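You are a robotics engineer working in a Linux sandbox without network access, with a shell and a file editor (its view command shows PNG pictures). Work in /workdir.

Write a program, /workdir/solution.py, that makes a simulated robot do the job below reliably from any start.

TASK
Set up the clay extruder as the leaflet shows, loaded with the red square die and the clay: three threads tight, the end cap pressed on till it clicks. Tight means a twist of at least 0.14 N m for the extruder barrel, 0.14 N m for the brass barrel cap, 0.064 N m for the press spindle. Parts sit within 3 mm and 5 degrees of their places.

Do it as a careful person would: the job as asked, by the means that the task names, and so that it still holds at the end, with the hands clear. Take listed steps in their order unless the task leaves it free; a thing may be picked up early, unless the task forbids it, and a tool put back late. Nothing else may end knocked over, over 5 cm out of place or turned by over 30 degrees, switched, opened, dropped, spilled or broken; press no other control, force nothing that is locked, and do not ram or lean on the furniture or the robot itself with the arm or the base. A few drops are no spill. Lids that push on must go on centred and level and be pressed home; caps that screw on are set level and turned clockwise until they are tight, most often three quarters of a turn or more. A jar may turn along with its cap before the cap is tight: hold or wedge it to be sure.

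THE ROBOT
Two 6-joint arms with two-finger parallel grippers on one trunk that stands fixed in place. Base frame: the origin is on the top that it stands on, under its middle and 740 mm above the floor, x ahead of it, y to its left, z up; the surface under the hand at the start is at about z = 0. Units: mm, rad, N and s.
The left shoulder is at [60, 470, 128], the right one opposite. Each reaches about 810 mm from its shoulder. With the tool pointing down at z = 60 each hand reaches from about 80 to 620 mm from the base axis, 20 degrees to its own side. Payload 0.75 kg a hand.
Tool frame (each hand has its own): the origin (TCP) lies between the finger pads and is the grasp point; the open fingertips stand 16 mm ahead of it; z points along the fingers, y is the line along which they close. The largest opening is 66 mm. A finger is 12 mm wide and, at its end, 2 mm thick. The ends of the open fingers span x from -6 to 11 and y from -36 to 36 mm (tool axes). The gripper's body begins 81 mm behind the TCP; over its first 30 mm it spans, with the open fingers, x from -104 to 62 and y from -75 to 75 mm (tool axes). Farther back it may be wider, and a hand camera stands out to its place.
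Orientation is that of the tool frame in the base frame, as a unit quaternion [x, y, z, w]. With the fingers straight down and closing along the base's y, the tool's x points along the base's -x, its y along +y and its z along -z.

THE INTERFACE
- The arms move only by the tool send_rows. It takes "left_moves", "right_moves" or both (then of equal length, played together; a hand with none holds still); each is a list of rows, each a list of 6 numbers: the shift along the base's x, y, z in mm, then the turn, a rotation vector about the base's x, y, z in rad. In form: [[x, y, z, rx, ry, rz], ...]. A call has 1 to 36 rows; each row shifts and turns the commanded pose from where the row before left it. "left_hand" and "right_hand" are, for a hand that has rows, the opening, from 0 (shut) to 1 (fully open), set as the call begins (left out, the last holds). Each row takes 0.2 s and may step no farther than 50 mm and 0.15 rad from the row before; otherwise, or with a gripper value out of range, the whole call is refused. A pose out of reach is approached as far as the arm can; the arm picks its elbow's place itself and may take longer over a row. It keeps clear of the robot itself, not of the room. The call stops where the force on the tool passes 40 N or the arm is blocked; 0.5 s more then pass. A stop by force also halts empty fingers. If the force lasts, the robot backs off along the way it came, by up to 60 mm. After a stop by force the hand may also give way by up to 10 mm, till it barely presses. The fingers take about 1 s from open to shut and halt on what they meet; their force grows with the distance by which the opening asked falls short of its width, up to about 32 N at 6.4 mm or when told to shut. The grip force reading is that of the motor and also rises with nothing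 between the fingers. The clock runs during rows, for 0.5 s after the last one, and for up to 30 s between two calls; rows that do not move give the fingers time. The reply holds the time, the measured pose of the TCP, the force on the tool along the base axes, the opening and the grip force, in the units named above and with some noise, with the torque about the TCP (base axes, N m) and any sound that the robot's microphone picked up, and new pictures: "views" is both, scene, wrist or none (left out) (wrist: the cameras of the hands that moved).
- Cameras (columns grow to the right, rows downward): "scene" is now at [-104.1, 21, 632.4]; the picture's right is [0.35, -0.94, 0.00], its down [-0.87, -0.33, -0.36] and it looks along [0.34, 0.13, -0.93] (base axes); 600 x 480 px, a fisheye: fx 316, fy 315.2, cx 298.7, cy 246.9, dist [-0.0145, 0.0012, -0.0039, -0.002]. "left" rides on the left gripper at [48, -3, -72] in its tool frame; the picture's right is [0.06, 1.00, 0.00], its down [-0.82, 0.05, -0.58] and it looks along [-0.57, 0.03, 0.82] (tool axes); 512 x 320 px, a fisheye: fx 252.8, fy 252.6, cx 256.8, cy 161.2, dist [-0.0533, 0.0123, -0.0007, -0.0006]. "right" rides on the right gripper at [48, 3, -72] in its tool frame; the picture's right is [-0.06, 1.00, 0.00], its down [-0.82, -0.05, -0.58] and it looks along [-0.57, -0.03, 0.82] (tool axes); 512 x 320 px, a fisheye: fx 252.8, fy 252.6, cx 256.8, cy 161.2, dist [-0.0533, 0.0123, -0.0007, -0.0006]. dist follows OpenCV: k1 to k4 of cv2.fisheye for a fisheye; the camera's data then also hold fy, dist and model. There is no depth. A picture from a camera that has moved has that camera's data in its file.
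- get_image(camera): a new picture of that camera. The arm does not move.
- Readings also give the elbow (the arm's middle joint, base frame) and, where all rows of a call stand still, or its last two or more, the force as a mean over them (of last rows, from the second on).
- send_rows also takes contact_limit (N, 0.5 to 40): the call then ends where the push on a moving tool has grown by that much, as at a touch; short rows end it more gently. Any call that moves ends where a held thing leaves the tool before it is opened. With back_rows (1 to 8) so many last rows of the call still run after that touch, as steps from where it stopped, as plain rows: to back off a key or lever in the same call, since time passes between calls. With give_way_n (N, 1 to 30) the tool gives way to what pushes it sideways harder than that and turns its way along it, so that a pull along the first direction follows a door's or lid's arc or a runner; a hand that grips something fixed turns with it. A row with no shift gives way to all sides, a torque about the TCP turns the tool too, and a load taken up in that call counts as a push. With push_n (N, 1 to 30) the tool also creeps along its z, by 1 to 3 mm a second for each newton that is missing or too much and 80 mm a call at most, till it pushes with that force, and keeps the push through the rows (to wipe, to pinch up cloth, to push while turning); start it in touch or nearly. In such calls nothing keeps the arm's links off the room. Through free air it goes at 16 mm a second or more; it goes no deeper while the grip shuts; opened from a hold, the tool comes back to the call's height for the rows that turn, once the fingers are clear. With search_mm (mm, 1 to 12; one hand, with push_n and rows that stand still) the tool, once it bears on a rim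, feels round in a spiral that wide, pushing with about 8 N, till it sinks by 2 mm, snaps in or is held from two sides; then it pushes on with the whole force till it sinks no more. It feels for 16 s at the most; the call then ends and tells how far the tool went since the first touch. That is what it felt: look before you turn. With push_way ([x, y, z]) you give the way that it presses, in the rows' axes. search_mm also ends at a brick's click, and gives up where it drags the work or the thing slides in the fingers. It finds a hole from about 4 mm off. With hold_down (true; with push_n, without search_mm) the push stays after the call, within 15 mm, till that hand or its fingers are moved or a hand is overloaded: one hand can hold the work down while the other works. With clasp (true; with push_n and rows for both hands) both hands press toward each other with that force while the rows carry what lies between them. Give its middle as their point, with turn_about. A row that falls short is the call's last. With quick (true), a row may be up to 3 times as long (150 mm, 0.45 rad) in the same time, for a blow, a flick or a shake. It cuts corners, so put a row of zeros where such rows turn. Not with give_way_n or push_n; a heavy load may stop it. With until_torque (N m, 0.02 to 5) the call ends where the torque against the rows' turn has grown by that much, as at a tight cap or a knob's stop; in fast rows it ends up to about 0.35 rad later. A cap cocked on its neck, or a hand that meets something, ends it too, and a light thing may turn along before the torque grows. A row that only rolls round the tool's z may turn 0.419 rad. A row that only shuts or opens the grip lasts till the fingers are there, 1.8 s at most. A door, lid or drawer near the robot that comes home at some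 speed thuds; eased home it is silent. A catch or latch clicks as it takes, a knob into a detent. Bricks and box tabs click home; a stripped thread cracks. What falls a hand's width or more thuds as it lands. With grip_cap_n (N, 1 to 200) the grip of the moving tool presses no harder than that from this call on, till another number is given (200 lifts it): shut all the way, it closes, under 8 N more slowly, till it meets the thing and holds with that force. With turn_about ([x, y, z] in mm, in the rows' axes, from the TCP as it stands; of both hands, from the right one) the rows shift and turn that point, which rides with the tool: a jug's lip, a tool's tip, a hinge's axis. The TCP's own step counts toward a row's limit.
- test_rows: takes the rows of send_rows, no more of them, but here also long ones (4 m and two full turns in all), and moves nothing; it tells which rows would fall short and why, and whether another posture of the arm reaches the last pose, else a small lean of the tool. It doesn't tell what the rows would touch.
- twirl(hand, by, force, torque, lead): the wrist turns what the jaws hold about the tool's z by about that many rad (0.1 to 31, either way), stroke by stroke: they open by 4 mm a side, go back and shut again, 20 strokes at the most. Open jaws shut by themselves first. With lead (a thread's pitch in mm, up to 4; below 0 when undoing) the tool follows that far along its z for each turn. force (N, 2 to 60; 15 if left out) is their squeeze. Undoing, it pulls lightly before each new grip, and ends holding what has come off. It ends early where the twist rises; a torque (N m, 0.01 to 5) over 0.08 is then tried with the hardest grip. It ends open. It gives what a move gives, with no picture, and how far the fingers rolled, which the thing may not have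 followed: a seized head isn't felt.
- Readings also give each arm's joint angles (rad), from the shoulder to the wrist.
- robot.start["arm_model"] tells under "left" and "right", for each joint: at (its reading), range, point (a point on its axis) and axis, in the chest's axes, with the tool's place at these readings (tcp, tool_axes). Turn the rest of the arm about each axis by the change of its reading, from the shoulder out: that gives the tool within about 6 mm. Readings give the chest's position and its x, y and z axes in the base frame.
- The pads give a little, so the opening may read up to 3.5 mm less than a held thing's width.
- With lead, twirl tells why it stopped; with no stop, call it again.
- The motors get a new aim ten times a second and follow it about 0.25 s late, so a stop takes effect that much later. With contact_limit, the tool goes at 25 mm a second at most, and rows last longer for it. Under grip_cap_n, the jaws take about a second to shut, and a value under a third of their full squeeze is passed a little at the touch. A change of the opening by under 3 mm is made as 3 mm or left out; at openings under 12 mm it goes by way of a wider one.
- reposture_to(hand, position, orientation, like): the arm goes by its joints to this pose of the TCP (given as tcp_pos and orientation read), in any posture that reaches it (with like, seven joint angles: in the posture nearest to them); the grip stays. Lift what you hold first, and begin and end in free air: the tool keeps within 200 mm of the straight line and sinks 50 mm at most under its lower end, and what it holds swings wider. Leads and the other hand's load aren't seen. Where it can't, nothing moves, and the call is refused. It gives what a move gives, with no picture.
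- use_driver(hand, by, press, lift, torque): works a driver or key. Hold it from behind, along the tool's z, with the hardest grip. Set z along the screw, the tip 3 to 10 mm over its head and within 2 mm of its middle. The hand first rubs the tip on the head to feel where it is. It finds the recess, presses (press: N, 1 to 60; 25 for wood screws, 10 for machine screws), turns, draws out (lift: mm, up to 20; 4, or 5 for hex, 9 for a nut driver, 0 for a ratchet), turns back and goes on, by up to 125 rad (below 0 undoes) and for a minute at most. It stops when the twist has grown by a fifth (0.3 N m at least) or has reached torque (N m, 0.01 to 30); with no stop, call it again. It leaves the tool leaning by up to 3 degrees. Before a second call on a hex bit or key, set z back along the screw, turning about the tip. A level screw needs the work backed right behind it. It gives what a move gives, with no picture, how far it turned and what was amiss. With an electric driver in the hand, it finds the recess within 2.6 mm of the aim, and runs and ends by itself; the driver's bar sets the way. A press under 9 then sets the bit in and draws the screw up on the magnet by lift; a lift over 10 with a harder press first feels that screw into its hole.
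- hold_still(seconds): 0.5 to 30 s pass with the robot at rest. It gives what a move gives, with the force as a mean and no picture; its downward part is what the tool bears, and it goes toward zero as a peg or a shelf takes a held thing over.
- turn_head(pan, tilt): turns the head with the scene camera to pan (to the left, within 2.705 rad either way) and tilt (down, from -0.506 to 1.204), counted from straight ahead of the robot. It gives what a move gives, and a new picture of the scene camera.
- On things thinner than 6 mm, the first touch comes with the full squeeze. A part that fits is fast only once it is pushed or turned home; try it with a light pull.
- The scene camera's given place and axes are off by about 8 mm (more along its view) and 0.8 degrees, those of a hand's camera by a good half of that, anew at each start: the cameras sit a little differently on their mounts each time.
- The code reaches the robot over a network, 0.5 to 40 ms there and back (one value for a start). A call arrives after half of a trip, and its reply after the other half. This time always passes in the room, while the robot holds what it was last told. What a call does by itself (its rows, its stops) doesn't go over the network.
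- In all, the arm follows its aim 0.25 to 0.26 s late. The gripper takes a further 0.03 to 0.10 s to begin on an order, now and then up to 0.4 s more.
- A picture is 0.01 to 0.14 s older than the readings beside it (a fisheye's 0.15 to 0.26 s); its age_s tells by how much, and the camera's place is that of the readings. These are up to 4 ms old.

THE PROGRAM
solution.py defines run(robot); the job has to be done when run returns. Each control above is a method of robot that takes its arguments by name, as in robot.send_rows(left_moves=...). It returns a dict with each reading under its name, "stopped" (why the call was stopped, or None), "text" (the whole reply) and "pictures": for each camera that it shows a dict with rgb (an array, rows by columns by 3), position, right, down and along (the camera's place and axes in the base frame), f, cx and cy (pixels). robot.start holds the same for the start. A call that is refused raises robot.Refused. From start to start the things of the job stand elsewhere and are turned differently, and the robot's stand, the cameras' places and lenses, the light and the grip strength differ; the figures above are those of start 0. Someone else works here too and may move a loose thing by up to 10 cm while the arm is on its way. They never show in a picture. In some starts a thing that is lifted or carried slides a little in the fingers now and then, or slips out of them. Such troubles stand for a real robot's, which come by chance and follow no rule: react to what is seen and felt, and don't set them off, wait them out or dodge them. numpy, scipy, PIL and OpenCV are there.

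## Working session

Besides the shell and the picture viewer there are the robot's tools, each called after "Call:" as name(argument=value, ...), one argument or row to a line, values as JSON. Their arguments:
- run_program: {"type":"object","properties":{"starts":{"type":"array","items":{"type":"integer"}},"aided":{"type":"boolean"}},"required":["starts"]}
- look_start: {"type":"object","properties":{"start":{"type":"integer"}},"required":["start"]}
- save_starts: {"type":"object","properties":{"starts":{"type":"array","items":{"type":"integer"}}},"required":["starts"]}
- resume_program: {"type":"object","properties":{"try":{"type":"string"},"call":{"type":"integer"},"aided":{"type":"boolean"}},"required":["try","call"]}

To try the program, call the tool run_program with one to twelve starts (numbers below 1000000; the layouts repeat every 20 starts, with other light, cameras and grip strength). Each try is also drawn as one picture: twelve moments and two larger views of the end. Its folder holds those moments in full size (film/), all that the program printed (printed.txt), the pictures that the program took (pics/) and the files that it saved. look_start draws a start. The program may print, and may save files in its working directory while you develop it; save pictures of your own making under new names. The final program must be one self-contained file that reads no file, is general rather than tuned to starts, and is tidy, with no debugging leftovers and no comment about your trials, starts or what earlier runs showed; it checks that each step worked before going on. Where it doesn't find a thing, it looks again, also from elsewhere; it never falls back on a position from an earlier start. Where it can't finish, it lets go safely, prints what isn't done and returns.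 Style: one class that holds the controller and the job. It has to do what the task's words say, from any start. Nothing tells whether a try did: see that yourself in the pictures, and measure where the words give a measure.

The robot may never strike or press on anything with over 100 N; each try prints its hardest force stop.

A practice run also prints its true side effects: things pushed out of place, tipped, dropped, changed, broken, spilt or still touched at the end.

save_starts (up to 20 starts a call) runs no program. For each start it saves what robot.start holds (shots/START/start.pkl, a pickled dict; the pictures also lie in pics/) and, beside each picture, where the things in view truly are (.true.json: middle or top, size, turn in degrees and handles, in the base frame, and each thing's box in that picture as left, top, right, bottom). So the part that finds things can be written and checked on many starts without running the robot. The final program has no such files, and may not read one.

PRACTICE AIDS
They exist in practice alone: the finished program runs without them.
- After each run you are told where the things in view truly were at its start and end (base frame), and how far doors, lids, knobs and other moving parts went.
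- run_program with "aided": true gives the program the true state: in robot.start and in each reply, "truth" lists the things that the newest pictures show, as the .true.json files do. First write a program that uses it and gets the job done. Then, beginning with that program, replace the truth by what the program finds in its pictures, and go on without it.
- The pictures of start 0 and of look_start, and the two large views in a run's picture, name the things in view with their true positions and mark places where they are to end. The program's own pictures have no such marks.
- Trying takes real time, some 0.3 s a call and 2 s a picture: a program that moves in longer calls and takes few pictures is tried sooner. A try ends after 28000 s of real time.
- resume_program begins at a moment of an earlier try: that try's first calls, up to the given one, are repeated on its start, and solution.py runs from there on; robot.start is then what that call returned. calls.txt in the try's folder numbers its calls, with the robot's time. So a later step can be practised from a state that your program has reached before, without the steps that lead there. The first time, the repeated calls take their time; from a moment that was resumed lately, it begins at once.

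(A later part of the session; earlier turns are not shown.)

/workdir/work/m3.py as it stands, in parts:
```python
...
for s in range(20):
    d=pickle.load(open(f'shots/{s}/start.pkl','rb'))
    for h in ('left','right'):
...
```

View /workdir/work/a.png

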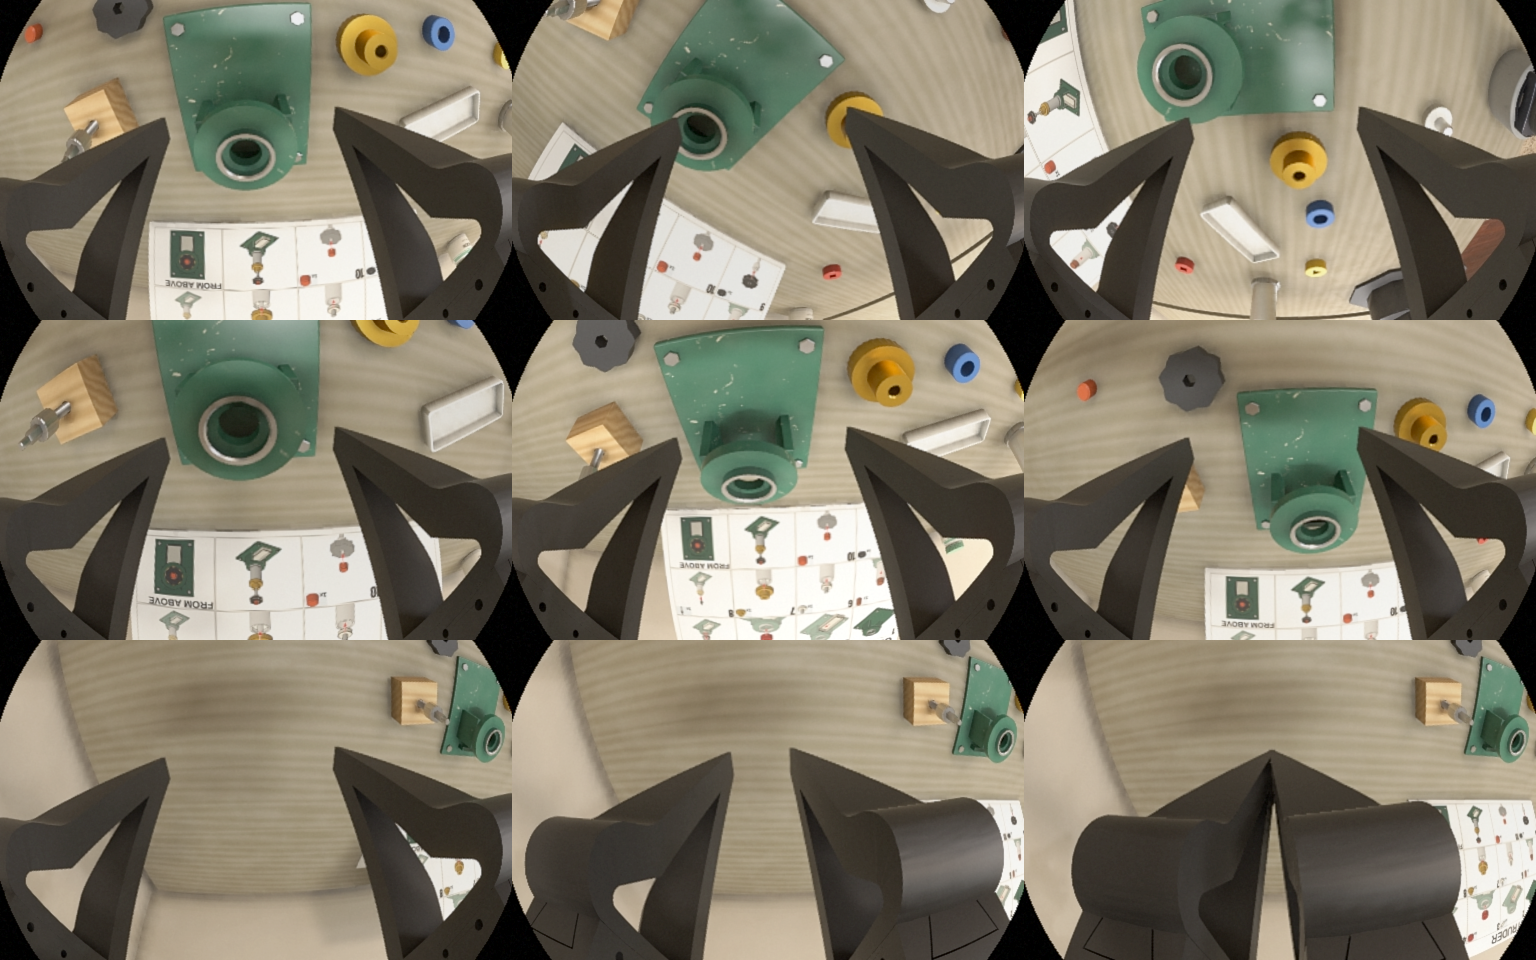

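View /workdir/work/b.png

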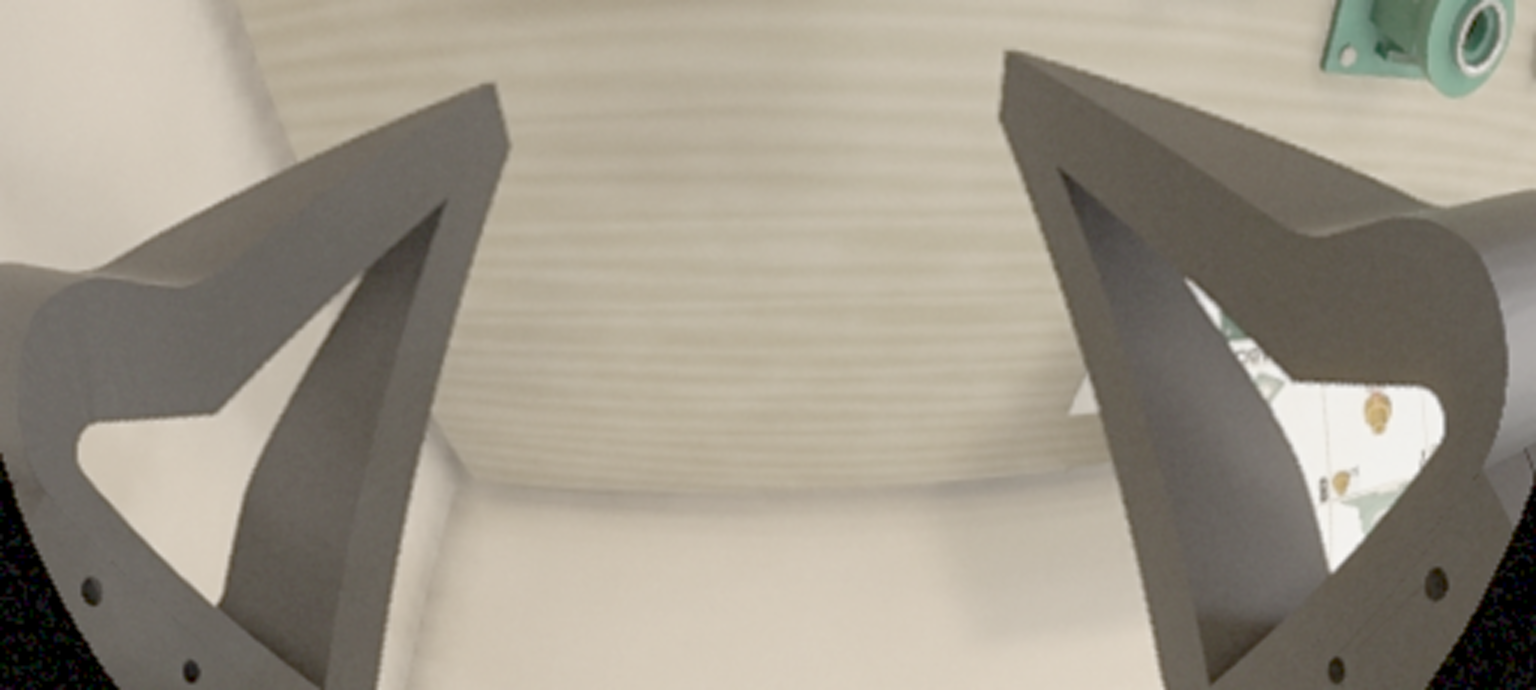

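```bash
cd /workdir
cat > work/core.py <<'E'
import numpy as np, cv2
from scipy.spatial.transform import Rotation
from scipy.optimize import least_squares

def pose(p=(0,0,0),R=None):
    T=np.eye(4); T[:3,3]=p
    if R is not None: T[:3,:3]=R
    return T
def rot(v): return Rotation.from_rotvec(np.asarray(v,float)).as_matrix()
def rotvec(R): return Rotation.from_matrix(R).as_rotvec()
def inv(T): return pose(-T[:3,:3].T@T[:3,3],T[:3,:3].T)
def apply(T,P): return np.asarray(P,float)@T[:3,:3].T+T[:3,3]
def twist(x): return pose(x[:3],rot(x[3:6]))
def project(c,P):
    r=np.hypot(P[...,0],P[...,1])+1e-9; th=np.arctan2(r,P[...,2]); k=c['dist']; t2=th*th
    s=th*(1+t2*(k[0]+t2*(k[1]+t2*(k[2]+t2*k[3]))))/r
    return np.stack([c['cx']+c['f']*s*P[...,0],c['cy']+c['fy']*s*P[...,1]],-1)
def rays(c,uv):
    uv=np.asarray(uv,float); x=(uv[...,0]-c['cx'])/c['f']; y=(uv[...,1]-c['cy'])/c['fy']
    td=np.hypot(x,y)+1e-12; th=td.copy(); k=c['dist']
    for _ in range(8):
        t2=th*th; th=td/(1+t2*(k[0]+t2*(k[1]+t2*(k[2]+t2*k[3]))))
    s=np.sin(th)/td
    return np.stack([x*s,y*s,np.cos(th)],-1)
def campose(c):
    R=np.stack([c['right'],c['down'],c['along']],1); U,_,V=np.linalg.svd(R)
    return pose(c['position'],U@V)
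def features(rgb):
    f=np.log(cv2.GaussianBlur(rgb.astype(np.float32),(0,0),0.7)+20)
    return np.dstack([f.mean(2),f[...,0]-f[...,1],f[...,2]-f[...,1]])
def tube(ro,z0,z1,ri=0,x=0,y=0): return ('tube',x,y,ri,ro,z0,z1)
def prism(poly,z0,z1): return ('prism',np.array(poly,float),z0,z1)
def box(x0,x1,y0,y1,z0,z1): return prism([(x0,y0),(x1,y0),(x1,y1),(x0,y1)],z0,z1)
def ngon(n,r,phase=0,x=0,y=0):
    a=phase+np.arange(n)*2*np.pi/n; return np.c_[x+r*np.cos(a),y+r*np.sin(a)]
def outline(solids,eye,counts=None,step=3.):
    Ps,Ts,Ns=[],[],[]
    def cnt(L):
        n=counts[len(Ns)] if counts else max(2,int(L/step)); Ns.append(n); return (np.arange(n)+.5)/n
    def line(a,b):
        a=np.array(a,float);b=np.array(b,float); t=cnt(np.linalg.norm(b-a))
        Ps.append(a+t[:,None]*(b-a)); Ts.append(np.tile((b-a)/np.linalg.norm(b-a),(len(t),1)))
    for s in solids:
        if s[0]=='tube':
            _,x,y,ri,ro,z0,z1=s
            for r in ((ri,ro) if ri else (ro,)):
                for z in (z0,z1):
                    a=cnt(2*np.pi*r)*2*np.pi
                    Ps.append(np.c_[x+r*np.cos(a),y+r*np.sin(a),np.full(len(a),z)]); Ts.append(np.c_[-np.sin(a),np.cos(a),0*a])
            d=np.hypot(eye[0]-x,eye[1]-y); b=np.arctan2(eye[1]-y,eye[0]-x); w=np.arccos(min(1,ro/max(d,1e-6)))
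            for a in (b-w,b+w):
                q=[x+ro*np.cos(a),y+ro*np.sin(a)]; line(q+[z0],q+[z1])
        elif s[0]=='prism':
            _,poly,z0,z1=s
            for a,b in zip(poly,np.roll(poly,-1,0)):
                line([*a,z0],[*b,z0]); line([*a,z1],[*b,z1]); line([*a,z0],[*a,z1])
        else: line(s[1],s[2])
    return np.vstack(Ps),np.vstack(Ts),Ns
def hidden(solids,P,eye,eps=.3):
    D=eye-P; D=D/np.linalg.norm(D,axis=1)[:,None]; dz=np.where(abs(D[:,2])<1e-9,1e-9,D[:,2])
    out=np.zeros(len(P),bool)
    for s in solids:
        if s[0]=='line': continue
        a=(s[-2]+.02-P[:,2])/dz; b=(s[-1]-.02-P[:,2])/dz
        lo=np.maximum(np.minimum(a,b),0); hi=np.maximum(a,b)
        if s[0]=='tube':
            q=P[:,:2]-s[1:3]; A=(D[:,:2]**2).sum(1)+1e-12; B=(q*D[:,:2]).sum(1)/A; C=(q*q).sum(1)/A
            w=np.sqrt(np.maximum(B*B-C+(s[4]-.05)**2/A,0))
            lo=np.maximum(lo,-B-w); hi=np.minimum(hi,-B+w); L=np.maximum(hi-lo,0)
            if s[3]:
                w=np.sqrt(np.maximum(B*B-C+(s[3]+.05)**2/A,0))
                L-=np.maximum(np.minimum(hi,-B+w)-np.maximum(lo,-B-w),0)
        else:
            poly=s[1]; e=np.roll(poly,-1,0)-poly; n=np.c_[e[:,1],-e[:,0]]; n/=np.linalg.norm(n,axis=1)[:,None]
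            den=D[:,:2]@n.T; den=np.where(abs(den)<1e-9,1e-9,den); t=((poly*n).sum(1)-.05-P[:,:2]@n.T)/den
            lo=np.maximum(lo,np.where(den<0,t,-1e9).max(1)); hi=np.minimum(hi,np.where(den>0,t,1e9).min(1)); L=hi-lo
        out|=L>eps
    return out
def normals(c,T,P,Tn):
    uv=project(c,apply(T,P)); t=project(c,apply(T,P+.2*Tn))-uv; L=np.linalg.norm(t,axis=1)+1e-9
    return uv,np.c_[-t[:,1],t[:,0]]/L[:,None],L/.2
def inside(c,uv,m=3):
    h,w=c['rgb'].shape[:2]
    return (uv[:,0]>m)&(uv[:,0]<w-1-m)&(uv[:,1]>m)&(uv[:,1]<h-1-m)&(np.hypot(uv[:,0]-w/2,uv[:,1]-h/2)<(250 if w==512 else 320))
def measure(F,uv,n,reach):
    s=np.arange(-reach-1.5,reach+1.51,.5); t=np.c_[n[:,1],-n[:,0]]
    prof=0
    for k in (-1.5,0,1.5):
        m=(uv[:,None]+s[None,:,None]*n[:,None]+k*t[:,None]).astype(np.float32)
        prof=prof+cv2.remap(F,m[...,0],m[...,1],cv2.INTER_CUBIC,borderMode=cv2.BORDER_REPLICATE)/3
    g=np.linalg.norm(prof[:,4:]-prof[:,:-4],axis=2)/2; s=s[2:-2]
    c=g[:,1:-1]; peak=(c>=g[:,:-2])&(c>g[:,2:])
    sc=peak*np.minimum(c,.08)*np.exp(-.5*(s[1:-1]/(.6*reach))**2)
    i=sc.argmax(1); r=np.arange(len(uv)); a,b,d=g[r,i],g[r,i+1],g[r,i+2]
    off=s[i+1]+.25*(a-d)/np.minimum(a-2*b+d,-1e-9)
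    ok=sc[r,i]>0
    return np.where(ok,off,0),np.where(ok,b,0)
def draw(c,T,solids,scale=2,im=None,col=(255,0,255),gamma=.7):
    if im is None:
        im=cv2.resize((255*(c['rgb'][:,:,::-1]/255.)**gamma).astype(np.uint8),None,fx=scale,fy=scale,interpolation=cv2.INTER_CUBIC)
    eye=inv(T)[:3,3]; P,Tn,_=outline(solids,eye,step=1.5); P=P[~hidden(solids,P,eye)]
    for u,v in (project(c,apply(T,P))+.5)*scale:
        if 0<=u<im.shape[1] and 0<=v<im.shape[0]: im[int(v),int(u)]=col
    return im
E
cat > work/fing.py <<'E'
import sys,pickle; sys.path.insert(0,'work')
from core import *
np.set_printoptions(precision=2,suppress=True,linewidth=200)
def mount(h):
    s=1 if h=='left' else -1
    al=np.array([-.573,.035*s,.819]); al/=np.linalg.norm(al); ri=np.array([.06*s,.998,0]); ri-=al*(ri@al); ri/=np.linalg.norm(ri)
    return pose([48,-3*s,-71],np.stack([ri,np.cross(al,ri),al],1))
if __name__=='__main__':
    r=pickle.load(open('runs/005_start0/fing_right0.pkl','rb')); c=r['pictures']['right']
    M=mount('right')
    L=[(495,83),(510,145),(380,680),(215,413),(445,203),(92,592),(191,671),(190,287),(95,422),(215,605),(90,272)]
    Rr=[(1005,50),(1000,118),(1165,680),(1295,380),(1058,167),(1436,583),(1337,670),(1320,237),(1420,386),(1335,572),(1435,208)]
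    def res(x):
        T=inv(M@twist(x[:6])); out=[x[:3]/2.5,x[3:6]/.005]
        for i,(l,r) in enumerate(zip(L,Rr)):
            p=x[6+3*i:9+3*i]
            for sg,q in ((-1,l),(1,r)):
                out.append((project(c,apply(T,p*[1,sg,1]))-(np.array(q)/3-.33+[0,90]))*(.05 if i in(2,9,10) else 1))
            out.append([(p[1]-33)/(2 if i<10 else 20)])
        return np.concatenate(out)
    s=least_squares(res,np.r_[np.zeros(6),np.tile([0,33,-10],len(L))])
    print(s.x[:6],s.cost); print(s.x[6:].reshape(-1,3))
    for k in range(4):
        r=pickle.load(open(f'runs/005_start0/fing_right{k}.pkl','rb')); print(r['read']['right_opening'],r['read']['left_opening'],r['read']['right_finger_force'])
E
python3 work/fing.py
```

```text
[ 1.71 -0.08 -0.06  0.    0.    0.  ] 9.06481596173074
[[ 14.22  30.26   8.01]
 [  5.23  30.44   8.24]
 [-10.75  33.   -55.1 ]
 [ 18.15  33.63 -47.87]
 [ 10.21  30.57 -11.68]
 [ 20.39  34.06 -64.17]
 [ 10.91  33.6  -64.27]
 [ 24.18  36.3  -42.14]
 [ 25.77  33.87 -55.89]
 [ 12.93  33.07 -59.07]
 [ 31.6   35.73 -49.84]]
66.1 66.1 0.0
43.9 43.9 0.0
22.0 22.0 0.0
0.0 0.0 24.8
```

```bash
cd /workdir; cat > work/fing2.py <<'E'
import sys,pickle; sys.path.insert(0,'work')
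from core import *
from fing import mount
from scipy.sparse import lil_matrix
np.set_printoptions(precision=2,suppress=True,linewidth=200)
cams=[]
for s in range(20):
    for h in ('left','right'):
        v=[(pickle.load(open(f'shots/{s}/start.pkl','rb'))['pictures'][h],66.1)]
        if s in (0,4,6,8,13,19):
            for k in range(3):
                r=pickle.load(open(f'runs/005_start{s}/fing_{h}{k}.pkl','rb')); v.append((r['pictures'][h],r['read'][h+'_opening']))
        for c,o in v: c['F']=features(c['rgb'])
        cams.append((h,v,s))
def sc(p): p=np.array(p); return (p-[49.7,0,-71])*1.09+[48,0,-71]-[0,33,0]
pts=np.array([sc(p) for p in [(14.22,30.26,8.01),(5.23,30.44,8.24),(-10.75,33,-55.1),(31.6,35.73,-49.84),(10.21,30.57,-11.68),(18.15,33.63,-47.87),(25.77,33.87,-55.89)]])
pts[3]=[48,0,-71]+(pts[3]+[0,33,0]-[48,0,-71])*1.3-[0,33,0]
segs=[(0,1,.15,.85,6),(1,2,.03,.9,30),(0,3,.03,.75,24),(4,5,.6,.97,10),(5,6,.1,.85,8)]
def samples(pts,o):
    P=np.vstack([pts[a]+np.linspace(t0,t1,n)[:,None]*(pts[b]-pts[a]) for a,b,t0,t1,n in segs])+[0,o/2,0]
    T=np.vstack([np.tile((pts[b]-pts[a])/np.linalg.norm(pts[b]-pts[a]),(n,1)) for a,b,t0,t1,n in segs])
    return np.vstack([P,P*[1,-1,1]]),np.vstack([T,T*[1,-1,1]])
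X=np.zeros((len(cams),6)); p0=pts.copy()
# coarse
for i,(h,v,s) in enumerate(cams):
    c,o=v[0]; P,Tn=samples(pts,o); best=None
    G=cv2.GaussianBlur(np.minimum(c['F'][...,0],np.log(110)),(0,0),1)
    g=np.stack(np.meshgrid(*[np.arange(-8,8.1,1)]*3),-1).reshape(-1,3)
    T=inv(mount(h)); uv,n,_=normals(c,T,P,Tn)
    U=project(c,apply(T,P[None]-g[:,None]@mount(h)[:3,:3].T)).astype(np.float32)
    n=n.astype(np.float32)
    d=cv2.remap(G,U+2*n,None,cv2.INTER_LINEAR)-cv2.remap(G,U-2*n,None,cv2.INTER_LINEAR)
    X[i,:3]=g[np.minimum(abs(d),.4).sum(1).argmax()]
for reach in (6,4,3,2):
    obs=[]
    for i,(h,v,s) in enumerate(cams):
        for c,o in v:
            P,Tn=samples(pts,o); uv,n,_=normals(c,inv(mount(h)@twist(X[i])),P,Tn); off,st=measure(c['F'],uv,n,reach)
            obs.append((i,c,o,uv+off[:,None]*n,n,(st>.04)*inside(c,uv)))
    def res(x):
        p=x[:21].reshape(-1,3); Xc=x[21:].reshape(-1,6); out=[]
        for i,c,o,q,n,w in obs:
            out.append(w*((project(c,apply(inv(mount(cams[i][0])@twist(Xc[i])),samples(p,o)[0]))-q)*n).sum(1))
        return np.concatenate(out+[(Xc/[2.5,2.5,2.5,.005,.005,.005]).ravel()*.5,(p-p0).ravel()/10])
    x=np.r_[pts.ravel(),X.ravel()]
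    for it in range(3):
        r=res(x); J=np.zeros((len(r),len(x)))
        for k in range(21):
            e=np.zeros(len(x)); e[k]=1e-4; J[:,k]=(res(x+e)-r)/1e-4
        own=np.concatenate([np.full(len(o[3]),o[0]) for o in obs]+[np.repeat(np.arange(len(cams)),6),np.full(21,-1)])
        for k in range(6):
            e=np.zeros(len(x)); e[21+k::6]=1e-5; d=(res(x+e)-r)/1e-5
            m=own>=0; J[np.where(m)[0],21+6*own[m]+k]=d[m]
        w=1/(1+(r/.6)**2); w[-21-6*len(cams):]=1
        x-=np.linalg.solve(J.T@(J*w[:,None]),J.T@(w*r))
    pts=x[:21].reshape(-1,3); X=x[21:].reshape(-1,6)
    r=res(x)[:-21-6*len(cams)]; print(reach,np.median(abs(r[r!=0])),np.mean(abs(r)>1))
print(pts); print('mean',X.mean(0)*[1,1,1,57,57,57],'std',X.std(0)*[1,1,1,57,57,57])
print('L',X[0::2].mean(0)*[1,1,1,57,57,57],'R',X[1::2].mean(0)*[1,1,1,57,57,57])
for i,(h,v,s) in enumerate(cams):
    if len(v)>1: print(s,h,X[i]*[1,1,1,57,57,57])
pickle.dump({(s,h):mount(h)@twist(X[i]) for i,(h,v,s) in enumerate(cams)},open('work/mounts.pkl','wb'))
E
python3 work/fing2.py
```

```text
6 0.14146560972113553 0.02277327935222672
4 0.12869948394419764 0.00775978407557355
3 0.13971252082501406 0.01788124156545209
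2 0.13353760667405634 0.006494601889338731
[[  9.25   0.46  17.39]
 [ -0.59   0.06  16.2 ]
 [-27.74   7.76 -61.31]
 [ 19.53  24.3  -35.16]
 [  4.38   1.7   -5.16]
 [ 11.39   5.98 -43.23]
 [ 22.     7.2  -54.53]]
mean [ 0.51 -0.03 -0.06  0.    0.18  0.09] std [3.14 2.58 5.73 0.29 0.32 0.24]
L [ 1.25 -0.44 -3.22 -0.08  0.12  0.11] R [-0.23  0.39  3.11  0.08  0.24  0.06]
0 left [ 5.43 -3.04 -4.55 -0.26  0.22  0.2 ]
0 right [ 2.96  0.91  1.65  0.04 -0.08  0.09]
4 left [ 1.22  1.1  -3.79  0.3   0.19 -0.16]
4 right [ 0.81 -0.28 10.96  0.01  0.44 -0.01]
6 left [-2.38 -0.1  -3.49 -0.38 -0.23 -0.32]
6 right [-2.78  5.53  6.25  0.2   0.16  0.14]
8 left [-1.35 -3.64 -7.    0.25  0.22  0.09]
8 right [ 1.33  3.24 -0.25  0.06  0.36  0.13]
13 left [-2.93 -3.11 -5.46 -0.24  0.42 -0.2 ]
13 right [-1.09  2.88  2.76 -0.42  0.62 -0.  ]
19 left [ 1.4  -0.31 -5.78 -0.1   0.39 -0.13]
19 right [ 0.35  2.03  7.62 -0.01  0.54  0.33]
```

```bash
cd /workdir; cat >> work/core.py <<'E'
def tensor(F,sig):
    gx=cv2.Sobel(F,cv2.CV_32F,1,0)/8; gy=cv2.Sobel(F,cv2.CV_32F,0,1)/8
    a=(gx*gx).sum(2); b=(gx*gy).sum(2); d=(gy*gy).sum(2); e=a+d+1e-9
    k=np.sqrt(e)/(np.sqrt(e)+.04)/e
    return cv2.GaussianBlur(np.dstack([(a-d)*k,2*b*k]),(0,0),sig)
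def visible(c,T,solids,step=3.,extra=()):
    eye=inv(T)[:3,3]; P,Tn,N=outline(solids,eye,step=step); ok=~hidden(list(solids)+list(extra),P,eye)
    uv,n,L=normals(c,T,P,Tn); ok&=inside(c,uv)
    if 'mask' in c: ok[ok]&=c['mask'][uv[ok,1].round().astype(int),uv[ok,0].round().astype(int)]==0
    return P,Tn,N,ok,uv,n,L
def search(c,T,solids,grid,sig):
    P,Tn,N,ok,uv,n,L=visible(c,T,solids,5.); P=P[ok]; n=n[ok]; w=L[ok]/L[ok].sum()
    G=tensor(c['F'],sig)
    U=project(c,apply(T,P[None]+grid[:,None])).astype(np.float32)
    v=cv2.remap(G,U,None,cv2.INTER_LINEAR)
    return (v[...,0]*(n[:,0]**2-n[:,1]**2)+v[...,1]*2*n[:,0]*n[:,1])@w
def refine(c,T0,solids,sig,reaches=(6,4,3,2,2),x=None):
    x=np.zeros(6) if x is None else x.copy(); sig=np.asarray(sig,float)
    for reach in reaches:
        P,Tn,N,ok,uv,n,L=visible(c,T0@twist(x),solids,2.); P=P[ok]; n=n[ok]; uv=uv[ok]
        off,st=measure(c['F'],uv,n,reach); q=uv+off[:,None]*n; w0=np.clip((st-.012)/.04,0,1)*np.minimum(L[ok]/2,1)
        f=lambda x:((project(c,apply(T0@twist(x),P))-q)*n).sum(1)
        for _ in range(3):
            r=f(x); J=np.stack([(f(x+e)-r)/1e-4 for e in np.eye(6)*1e-4],1)
            w=w0/(1+(r/(.25*reach))**2)**1.5
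            H=J.T@(J*w[:,None])+np.diag(1/sig**2); x-=np.linalg.solve(H,J.T@(w*r)+x/sig**2)
    r=f(x); good=(abs(r)<1)&(st>.02)
    return T0@twist(x),x,good.mean() if len(good) else 0,H
def fingermask(c,M,o):
    m=np.zeros(c['rgb'].shape[:2],np.uint8)
    pts=np.array([[9.25,.46,17.39],[-.59,.06,16.2],[-27.74,7.76,-61.31],[-27.74,60,-61.31],[33,60,-45],[30,20,-45],[19.53,24.3,-35.16]])
    for sg in (1,-1):
        P=np.vstack([np.linspace(a,b,8) for a,b in zip(pts,np.roll(pts,-1,0))]); P=(P+[0,o/2,0])*[1,sg,1]
        cv2.fillPoly(m,[project(c,apply(inv(M),P)).round().astype(np.int32)],1)
    return cv2.dilate(m,np.ones((7,7),np.uint8))
E
cat > work/stand.py <<'E'
import sys,pickle,os; sys.path.insert(0,'work')
from core import *
from fing import mount
np.set_printoptions(precision=2,suppress=True,linewidth=200)
names='x0 x1 hy hp rr z0 z1 ni no zn bx0 bx1 by br bh wx0 wx1 wi wo'.split()
d0=np.array([-112,60,62,8,42,44,58,18.5,22.5,66,-99,47,49.5,6,12,-30,30,28,36.])
def stand(d):
    x0,x1,hy,hp,rr,z0,z1,ni,no,zn,bx0,bx1,by,br,bh,wx0,wx1,wi,wo=d
    return [box(x0,x1,-hy,hy,0,hp),tube(rr,z0,z1,12),tube(no,z1,zn,ni)]+[tube(br,hp,bh,0,x,y) for x in(bx0,bx1) for y in(by,-by)]+[box(wx0,wx1,wi,wo,hp,z0),box(wx0,wx1,-wo,-wi,hp,z0)]
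mounts=pickle.load(open('work/mounts.pkl','rb'))
def load(f,s,h):
    r=pickle.load(open(f,'rb')); c=r['pictures'][h]; rd=r['read']; c['F']=features(c['rgb'])
    c['tool']=pose(rd[h+'_tcp_pos'],Rotation.from_quat(rd[h+'_orientation']).as_matrix()); c['M']=mounts[s,h]
    c['mask']=fingermask(c,c['M'],rd[h+'_opening']); c['q']=rd[h+'_joint angles']; c['truth']={t['name']:t for t in r['truth']}; c['s']=s; c['h']=h
    return c
if __name__=='__main__':
    V=[];ims=[]
    for s in (0,4,6,8,13,19):
        for h in ('left','right'):
            for k in range(12):
                f=f'runs/005_start{s}/st_{h}{k}.pkl'
                if not os.path.exists(f): continue
                c=load(f,s,h); rd=pickle.load(open(f'shots/{s}/pics/../start.pkl','rb'))
                import json
                S=[np.array(t['centre'])+[100,-200,-9] for t in json.load(open(f'shots/{s}/pics/000_scene.true.json'))['things'] if t['name']=='round die'][0]
                c['S']=S; c['k']=k
                T=inv(c['tool']@c['M'])@pose(S)
                g=np.stack(np.meshgrid(np.arange(-40,41,2.5),np.arange(-40,41,2.5),np.arange(-15,16,7.5)),-1).reshape(-1,3)
                sc=search(c,T,stand(d0),g,2.); x=np.r_[g[sc.argmax()],0,0,0]
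                T,x,q,H=refine(c,T,stand(d0),[20,20,20,.1,.1,.1],(10,8,6,4,3),x)
                c['T']=T; c['qual']=q; V.append(c)
                if s==0 and h=='right' and k in (0,3,6,8): ims.append(draw(c,T,stand(d0),3)[:700,300:1200]); print(x,q)
    cv2.imwrite('work/a.png',np.vstack([np.hstack(ims[:2]),np.hstack(ims[2:])]))
    print(np.round([c['qual'] for c in V],2))
    for c in V: del c['F']
    pickle.dump(V,open('work/V.pkl','wb'))
E
time python3 work/stand.py
```

```text
[ -1.26 -15.87  -8.46  -0.03   0.05   0.  ] 0.6684266103484688
[ -1.27 -15.93  -8.09  -0.04   0.05  -0.  ] 0.6620879120879121
[ -1.9  -13.57  -4.67  -0.02   0.04   0.01] 0.6158357771260997
[  5.04 -23.39  -9.69  -0.04   0.03  -0.02] 0.6706008583690987
[0.71 0.73 0.66 0.68 0.66 0.7  0.66 0.66 0.62 0.68 0.73 0.79 0.67 0.66 0.66 0.66 0.64 0.64 0.62 0.65 0.67 0.64 0.71 0.75 0.68 0.73 0.76 0.68 0.67 0.65 0.7  0.64 0.69 0.69 0.72 0.78 0.57 0.4  0.66
 0.65 0.58 0.66 0.66 0.57 0.45 0.63 0.66 0.79 0.69 0.74 0.73 0.72 0.63 0.72 0.66 0.62 0.71 0.69 0.73 0.8  0.67 0.66 0.68 0.65 0.63 0.64 0.69 0.65 0.67 0.66 0.7  0.75 0.69 0.68 0.7  0.61 0.62 0.58
 0.66 0.62 0.62 0.63 0.71 0.7  0.65 0.67 0.67 0.7  0.74 0.71 0.69 0.72 0.69 0.66 0.7  0.64 0.66 0.73 0.66 0.73 0.8  0.69 0.67 0.77 0.7  0.65 0.67 0.65 0.66 0.65 0.66 0.64 0.64 0.67 0.73 0.77 0.73
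 0.7  0.74 0.72 0.6  0.65 0.71 0.7  0.71 0.76]
real	0m46.049s
user	0m50.957s
sys	0m8.669s
```

View /workdir/work/a.png

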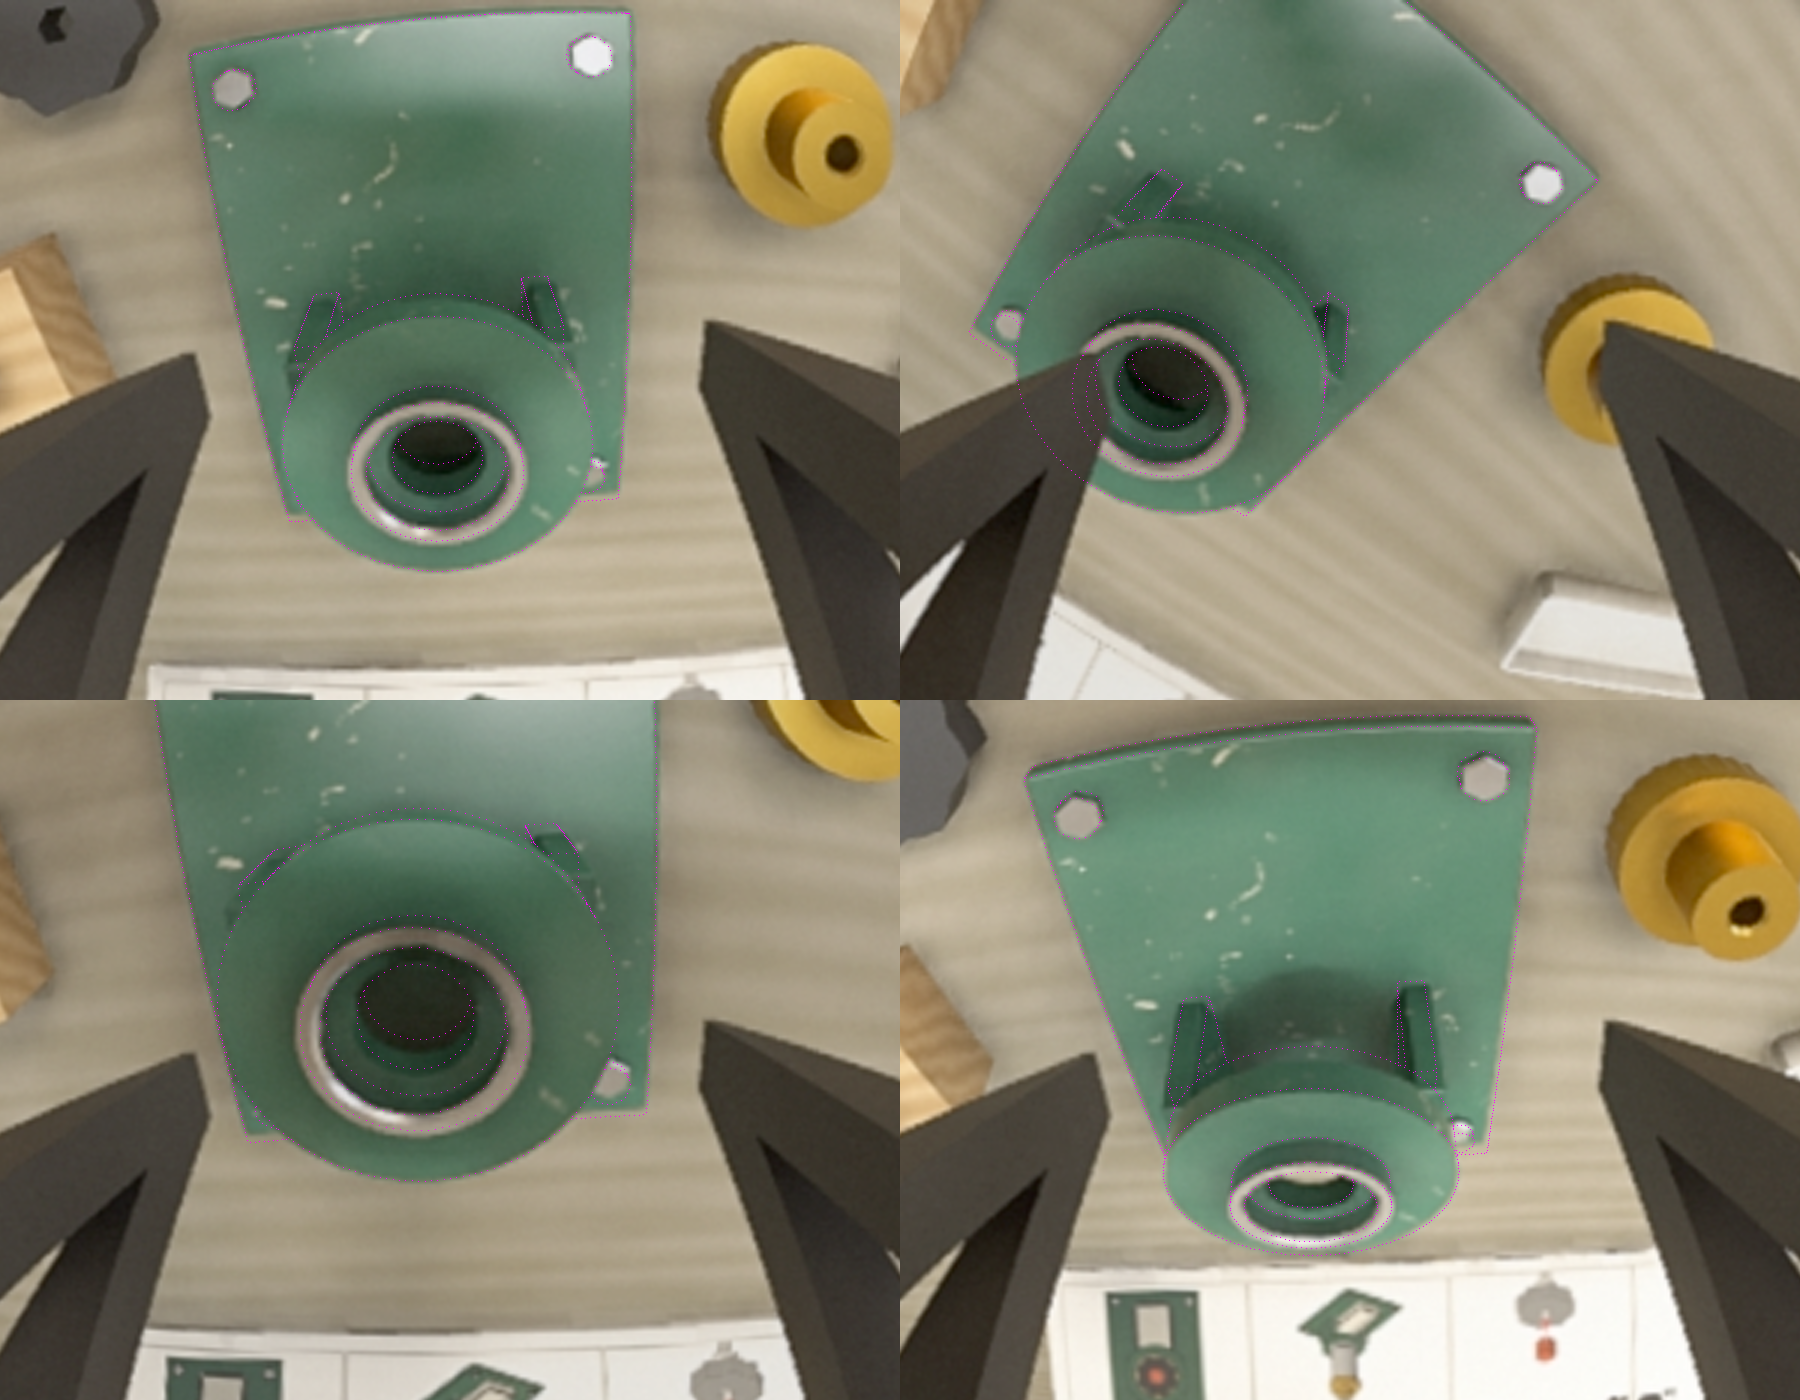

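```bash
cd /workdir; cat > work/ba.py <<'E'
import sys,pickle,os; sys.path.insert(0,'work')
from core import *
from stand import load,mounts
np.set_printoptions(precision=2,suppress=True,linewidth=200)
def stand(d):
    x0,x1,hy,hp,rr,z0,z1,ni,no,zn,bx0,bx1,by,br,bh,wx0,wx1,wi,wo,rh,zs=d
    return [box(x0,x1,-hy,hy,0,hp),tube(rr,z0,z1,ni),tube(ni,z0,zs,rh),tube(no,z1,zn,ni)]+[prism(ngon(6,br,np.pi/6,x,y),hp,bh) for x in(bx0,bx1) for y in(by,-by)]+[box(wx0,wx1,wi,wo,hp,z0),box(wx0,wx1,-wo,-wi,hp,z0)]
M={'stand':(stand,'x0 x1 hy hp rr z0 z1 ni no zn bx0 bx1 by br bh wx0 wx1 wi wo rh zs',[-112,58,62,8,42,46,58,18.5,22.5,66,-99,46,49.5,6.5,12,-28,28,28,36,13,54]),
 'square die':(lambda d:[tube(d[0],0,d[1])],'r h',[18,18]),
 'round die':(lambda d:[tube(d[0],0,d[1])],'r h',[18,18]),
 'terracotta clay roll':(lambda d:[tube(d[0],0,d[1])],'r h',[17.5,49]),
 'end cap':(lambda d:[tube(d[0],0,d[1]),tube(d[2],d[1],d[3])],'r h r2 h2',[10,13.5,8.5,15]),
 'piston':(lambda d:[tube(d[0],0,d[1]),tube(d[2],d[1],d[3])],'r h r2 h2',[18,10,7,32]),
 'brass barrel cap':(lambda d:[tube(d[0],0,d[1]),tube(d[2],d[1],d[3],d[4])],'r h r2 h2 ri',[29,16,15,36,6]),
 'extruder barrel':(lambda d:[tube(d[0],0,d[1],d[4]),tube(d[2],d[1],d[3],d[4])],'rf hf r h ri',[28,8,24,88,20]),
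 'press spindle':(lambda d:[tube(d[0],32,d[1]),tube(d[2],d[1],d[3]),prism(ngon(6,d[4],0),d[3],d[5]),tube(d[6],d[5],d[7])],'rs z1 rc z2 rh z3 rp z4',[5,56,11,71,6,85,3.5,95]),
 'spindle block':(lambda d:[box(-d[0],d[0],-d[0],d[0],0,d[1])],'a h',[30,32]),
 'hand wheel':(lambda d:[prism(ngon(8,d[0],0),0,d[1])],'r h',[28.5,14]),
}
def ba(V,keys,D,fixed={},reaches=(4,3,2,2),free_xy=True):
    # per view pose c['W'] (world->cam); per (start,key) xy
    idx={};n=0
    for k in keys: idx[k]=n; n+=len(D[k])
    pos={}
    for c in V:
        for k in keys:
            if (c['s'],k) not in pos:
                t=c['truth'].get(k); p=np.array(t['centre'][:2]) if t else c['S'][:2]*1.
                pos[c['s'],k]=[p.copy(),p.copy(),np.radians(t['yaw']) if t else 0,n]; n+=2
    for reach in reaches:
        H=np.zeros((n,n)); g=np.zeros(n); back=[]; allr=[]
        for c in V:
            Js=[];rs=[];ws=[]
            TT={k:pose([*pos[c['s'],k][0],0],rot([0,0,pos[c['s'],k][2]])) for k in keys}
            for k in keys:
                f=M[k][0]; T=c['W']@TT[k]; eye=inv(T)[:3,3]
                if np.linalg.norm(eye)>330: continue
                P,Tn,N,ok,uv,nn,L=visible(c,T,f(D[k]),2.)
                for k2 in keys:
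                    if k2!=k and ok.any():
                        X=inv(TT[k2])@TT[k]; ok&=~hidden(M[k2][0](D[k2]),apply(X,P),apply(X,eye))
                if ok.sum()<10: continue
                off,st=measure(c['F'],uv[ok],nn[ok],reach); nn=nn[ok]; u0=uv[ok]; P=P[ok]
                J=np.zeros((len(P),n+6)); e=lambda U:((U-u0)*nn).sum(1)
                for j in range(len(D[k])):
                    d=D[k].copy(); d[j]+=1e-3; J[:,idx[k]+j]=e(project(c,apply(T,outline(f(d),eye,N)[0][ok])))/1e-3
                for j in range(2): J[:,pos[c['s'],k][3]+j]=e(project(c,apply(c['W']@pose(np.eye(3)[j]*1e-3)@TT[k],P)))/1e-3
                for j in range(6): J[:,n+j]=e(project(c,apply(twist(np.eye(6)[j]*1e-4)@T,P)))/1e-4
                Js.append(J); rs.append(-off); ws.append(np.clip((st-.012)/.04,0,1)*np.minimum(L[ok]/2,1)/(1+(off/(.25*reach))**2)**1.5)
            J=np.vstack(Js); r=np.concatenate(rs); w=np.concatenate(ws); allr.append(r[w>.1])
            A=J.T@(J*w[:,None]); b=J.T@(w*r); C=np.linalg.inv(A[n:,n:]+np.diag([.01]*3+[300]*3))
            H+=A[:n,:n]-A[:n,n:]@C@A[n:,:n]; g+=b[:n]-A[:n,n:]@C@b[n:]; back.append((C,A[n:,:n],b[n:]))
        H+=np.eye(n)*.3
        for (s,k),(p,p0,_,i) in pos.items():
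            if k!='stand': H[i,i]+=30; H[i+1,i+1]+=30; g[i:i+2]+=30*(p-p0)
        for (k,j),v in fixed.items(): i=idx[k]+j; H[i,i]+=1e5; g[i]+=1e5*(D[k][j]-v)
        dx=-np.linalg.solve(H,g)
        for k in keys: D[k]=D[k]+dx[idx[k]:idx[k]+len(D[k])]
        for v in pos.values(): v[0]=v[0]+dx[v[3]:v[3]+2]
        for c,(C,A,b) in zip(V,back): c['W']=twist(-C@(b+A@dx))@c['W']
        print(reach,np.median(abs(np.concatenate(allr))))
    for k in keys: print(k,' '.join(f'{a}={b:.2f}' for a,b in zip(M[k][1].split(),D[k])))
    return pos
if __name__=='__main__':
    V=[c for c in pickle.load(open('work/V.pkl','rb')) if c['qual']>.5]
    for c in V: c['F']=features(c['rgb']); c['W']=c['T']@pose(-c['S'])
    D={k:np.array(v[2],float) for k,v in M.items()}
    ba(V,['stand'],D,{('stand',2):62},(4,3,3,2))
    pos=ba(V,list(M),D,{},(6,5,4,3,3,2,2,2))
    for (s,k),v in pos.items():
        if k=='stand': print(s,v[0],v[1])
    for c in V: del c['F']
    pickle.dump((V,D,pos),open('work/V2.pkl','wb'))
E
time python3 work/ba.py
```

```text
4 0.39393845945596695
3 0.29384745657444
3 0.27853088080883026
2 0.22566357254981995
stand x0=-110.84 x1=59.62 hy=62.00 hp=7.43 rr=41.53 z0=49.35 z1=59.78 ni=18.63 no=22.86 zn=66.99 bx0=-97.46 bx1=46.96 by=49.56 br=6.15 bh=11.13 wx0=-26.36 wx1=24.68 wi=27.95 wo=37.66 rh=12.95 zs=55.25
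6 0.44128574803471565
5 0.34905847907066345
4 0.3049302101135254
3 0.2711239233613014
3 0.2604491412639618
2 0.21502232551574707
2 0.20392337441444397
2 0.19562861323356628
stand x0=-109.87 x1=59.31 hy=61.52 hp=6.21 rr=40.97 z0=48.61 z1=58.69 ni=18.62 no=22.75 zn=66.60 bx0=-95.89 bx1=46.38 by=49.15 br=5.98 bh=10.34 wx0=-25.30 wx1=23.83 wi=27.57 wo=37.65 rh=12.74 zs=58.72
square die r=17.79 h=15.62
round die r=17.63 h=15.59
terracotta clay roll r=17.57 h=45.28
end cap r=9.81 h=11.63 r2=9.91 h2=11.63
piston r=18.21 h=9.80 r2=6.52 h2=28.80
brass barrel cap r=28.86 h=12.89 r2=15.71 h2=33.75 ri=4.92
extruder barrel rf=27.86 hf=8.72 r=23.14 h=86.32 ri=17.97
press spindle rs=5.25 z1=55.52 rc=10.71 z2=69.71 rh=5.37 z3=83.19 rp=3.47 z4=92.86
spindle block a=29.98 h=30.78
hand wheel r=29.58 h=11.89
0 [349.99 -20.39] [350. -20.]
4 [300.03 -20.34] [300. -20.]
6 [249.88 -19.96] [250. -20.]
8 [250.08  79.33] [250.  80.]
13 [300.21  80.06] [300.  80.]
19 [349.86  29.65] [350.  30.]
real	2m50.017s
user	5m7.576s
sys	0m0.495s
```

```bash
cd /workdir; cat > work/ba2.py <<'E'
import sys,pickle,os; sys.path.insert(0,'work')
from ba import *
V,D,pos=pickle.load(open('work/V2.pkl','rb'))
for c in V: c['F']=features(c['rgb']); c['W']=c['W']@pose([0,0,-2.1])
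for k in D:
    for j,nm in enumerate(M[k][1].split()):
        if nm in 'hp z0 z1 zn bh zs h h2 hf z2 z3 z4'.split(): D[k][j]+=2.1
D['end cap']=np.array([10,13.5,8.5,15.]); D['stand'][-1]=59
def wheel(d):
    return [prism(ngon(4,d[0],0),0,d[1]),prism(ngon(4,d[0],np.pi/4),0,d[1]),prism(ngon(8,d[2],np.pi/8),0,d[1])]
ims=[]
for n,h,k in (('barrel','left','extruder barrel'),('die','left','square die'),('cap','left','brass barrel cap'),('piston','left','piston'),('spindle','right','press spindle'),('wheel','right','hand wheel'),('endcap','right','end cap')):
    for i in range(3):
        c=load(f'runs/004_start0/{n}{i}.pkl',0,h); c['S']=np.array([350,-20,0.]); t=c['truth'][k]
        O=pose([*t['centre'][:2],0],rot([0,0,np.radians(t['yaw'])])); T=inv(c['tool']@c['M'])@O
        sol=M[k][0](D[k])+(M['spindle block'][0](D['spindle block']) if n=='spindle' else [])
        g=np.stack(np.meshgrid(np.arange(-24,25,1.5),np.arange(-24,25,1.5),np.arange(-16,17,4)),-1).reshape(-1,3)
        x=np.r_[g[search(c,T,sol,g,1.5).argmax()],0,0,0]
        T,x,q,H=refine(c,T,sol,[20,20,20,.1,.1,.001],(5,4,3,2),x); c['W']=T@inv(O); c['close']=k; V.append(c)
fixed={('square die',1):18,('round die',1):18,('brass barrel cap',3):36,('extruder barrel',3):88,('spindle block',1):32,('hand wheel',1):14,('piston',3):32,('press spindle',7):95,('end cap',3):15}
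pos=ba(V,list(M),D,fixed,(3,2,2,2))
for c in V:
    if 'close' in c and c is not None:
        k=c['close']; t=c['truth'][k]; O=pose([*pos[0,k][0],0],rot([0,0,np.radians(t['yaw'])])); T=c['W']@O
        im=draw(c,T,M[k][0](D[k]),4); u,v=(project(c,apply(T,[0,0,t['centre'][2]]))*4).astype(int)
        im=cv2.copyMakeBorder(im,300,300,300,300,0); ims.append(im[v+50:v+550,u+80:u+520])
cv2.imwrite('work/a.png',np.vstack([np.hstack([ims[3*j+i] for j in (0,2,3,4)]) for i in (0,1,2)]))
for c in V: del c['F']
pickle.dump((V,D,pos),open('work/V3.pkl','wb'))
E
export OMP_NUM_THREADS=1 OPENBLAS_NUM_THREADS=1; time python3 work/ba2.py
```

```text
3 0.3145017772912979
2 0.22104249894618988
2 0.20495760440826416
2 0.19751492142677307
stand x0=-110.23 x1=59.16 hy=61.59 hp=7.67 rr=41.05 z0=49.94 z1=60.00 ni=18.70 no=22.80 zn=68.04 bx0=-96.13 bx1=46.23 by=49.24 br=5.98 bh=11.79 wx0=-25.39 wx1=23.81 wi=27.45 wo=37.74 rh=12.76 zs=60.06
square die r=17.74 h=18.00
round die r=17.61 h=18.00
terracotta clay roll r=17.51 h=47.08
end cap r=9.78 h=12.73 r2=8.65 h2=15.00
piston r=18.18 h=11.96 r2=6.51 h2=32.00
brass barrel cap r=28.76 h=14.65 r2=15.70 h2=36.00 ri=4.92
extruder barrel rf=27.61 hf=9.72 r=23.15 h=88.00 ri=18.12
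press spindle rs=5.21 z1=56.94 rc=10.70 z2=71.20 rh=5.30 z3=84.64 rp=3.50 z4=95.00
spindle block a=29.95 h=32.00
hand wheel r=29.71 h=14.00
real	1m8.916s
user	1m8.056s
sys	0m0.944s
```

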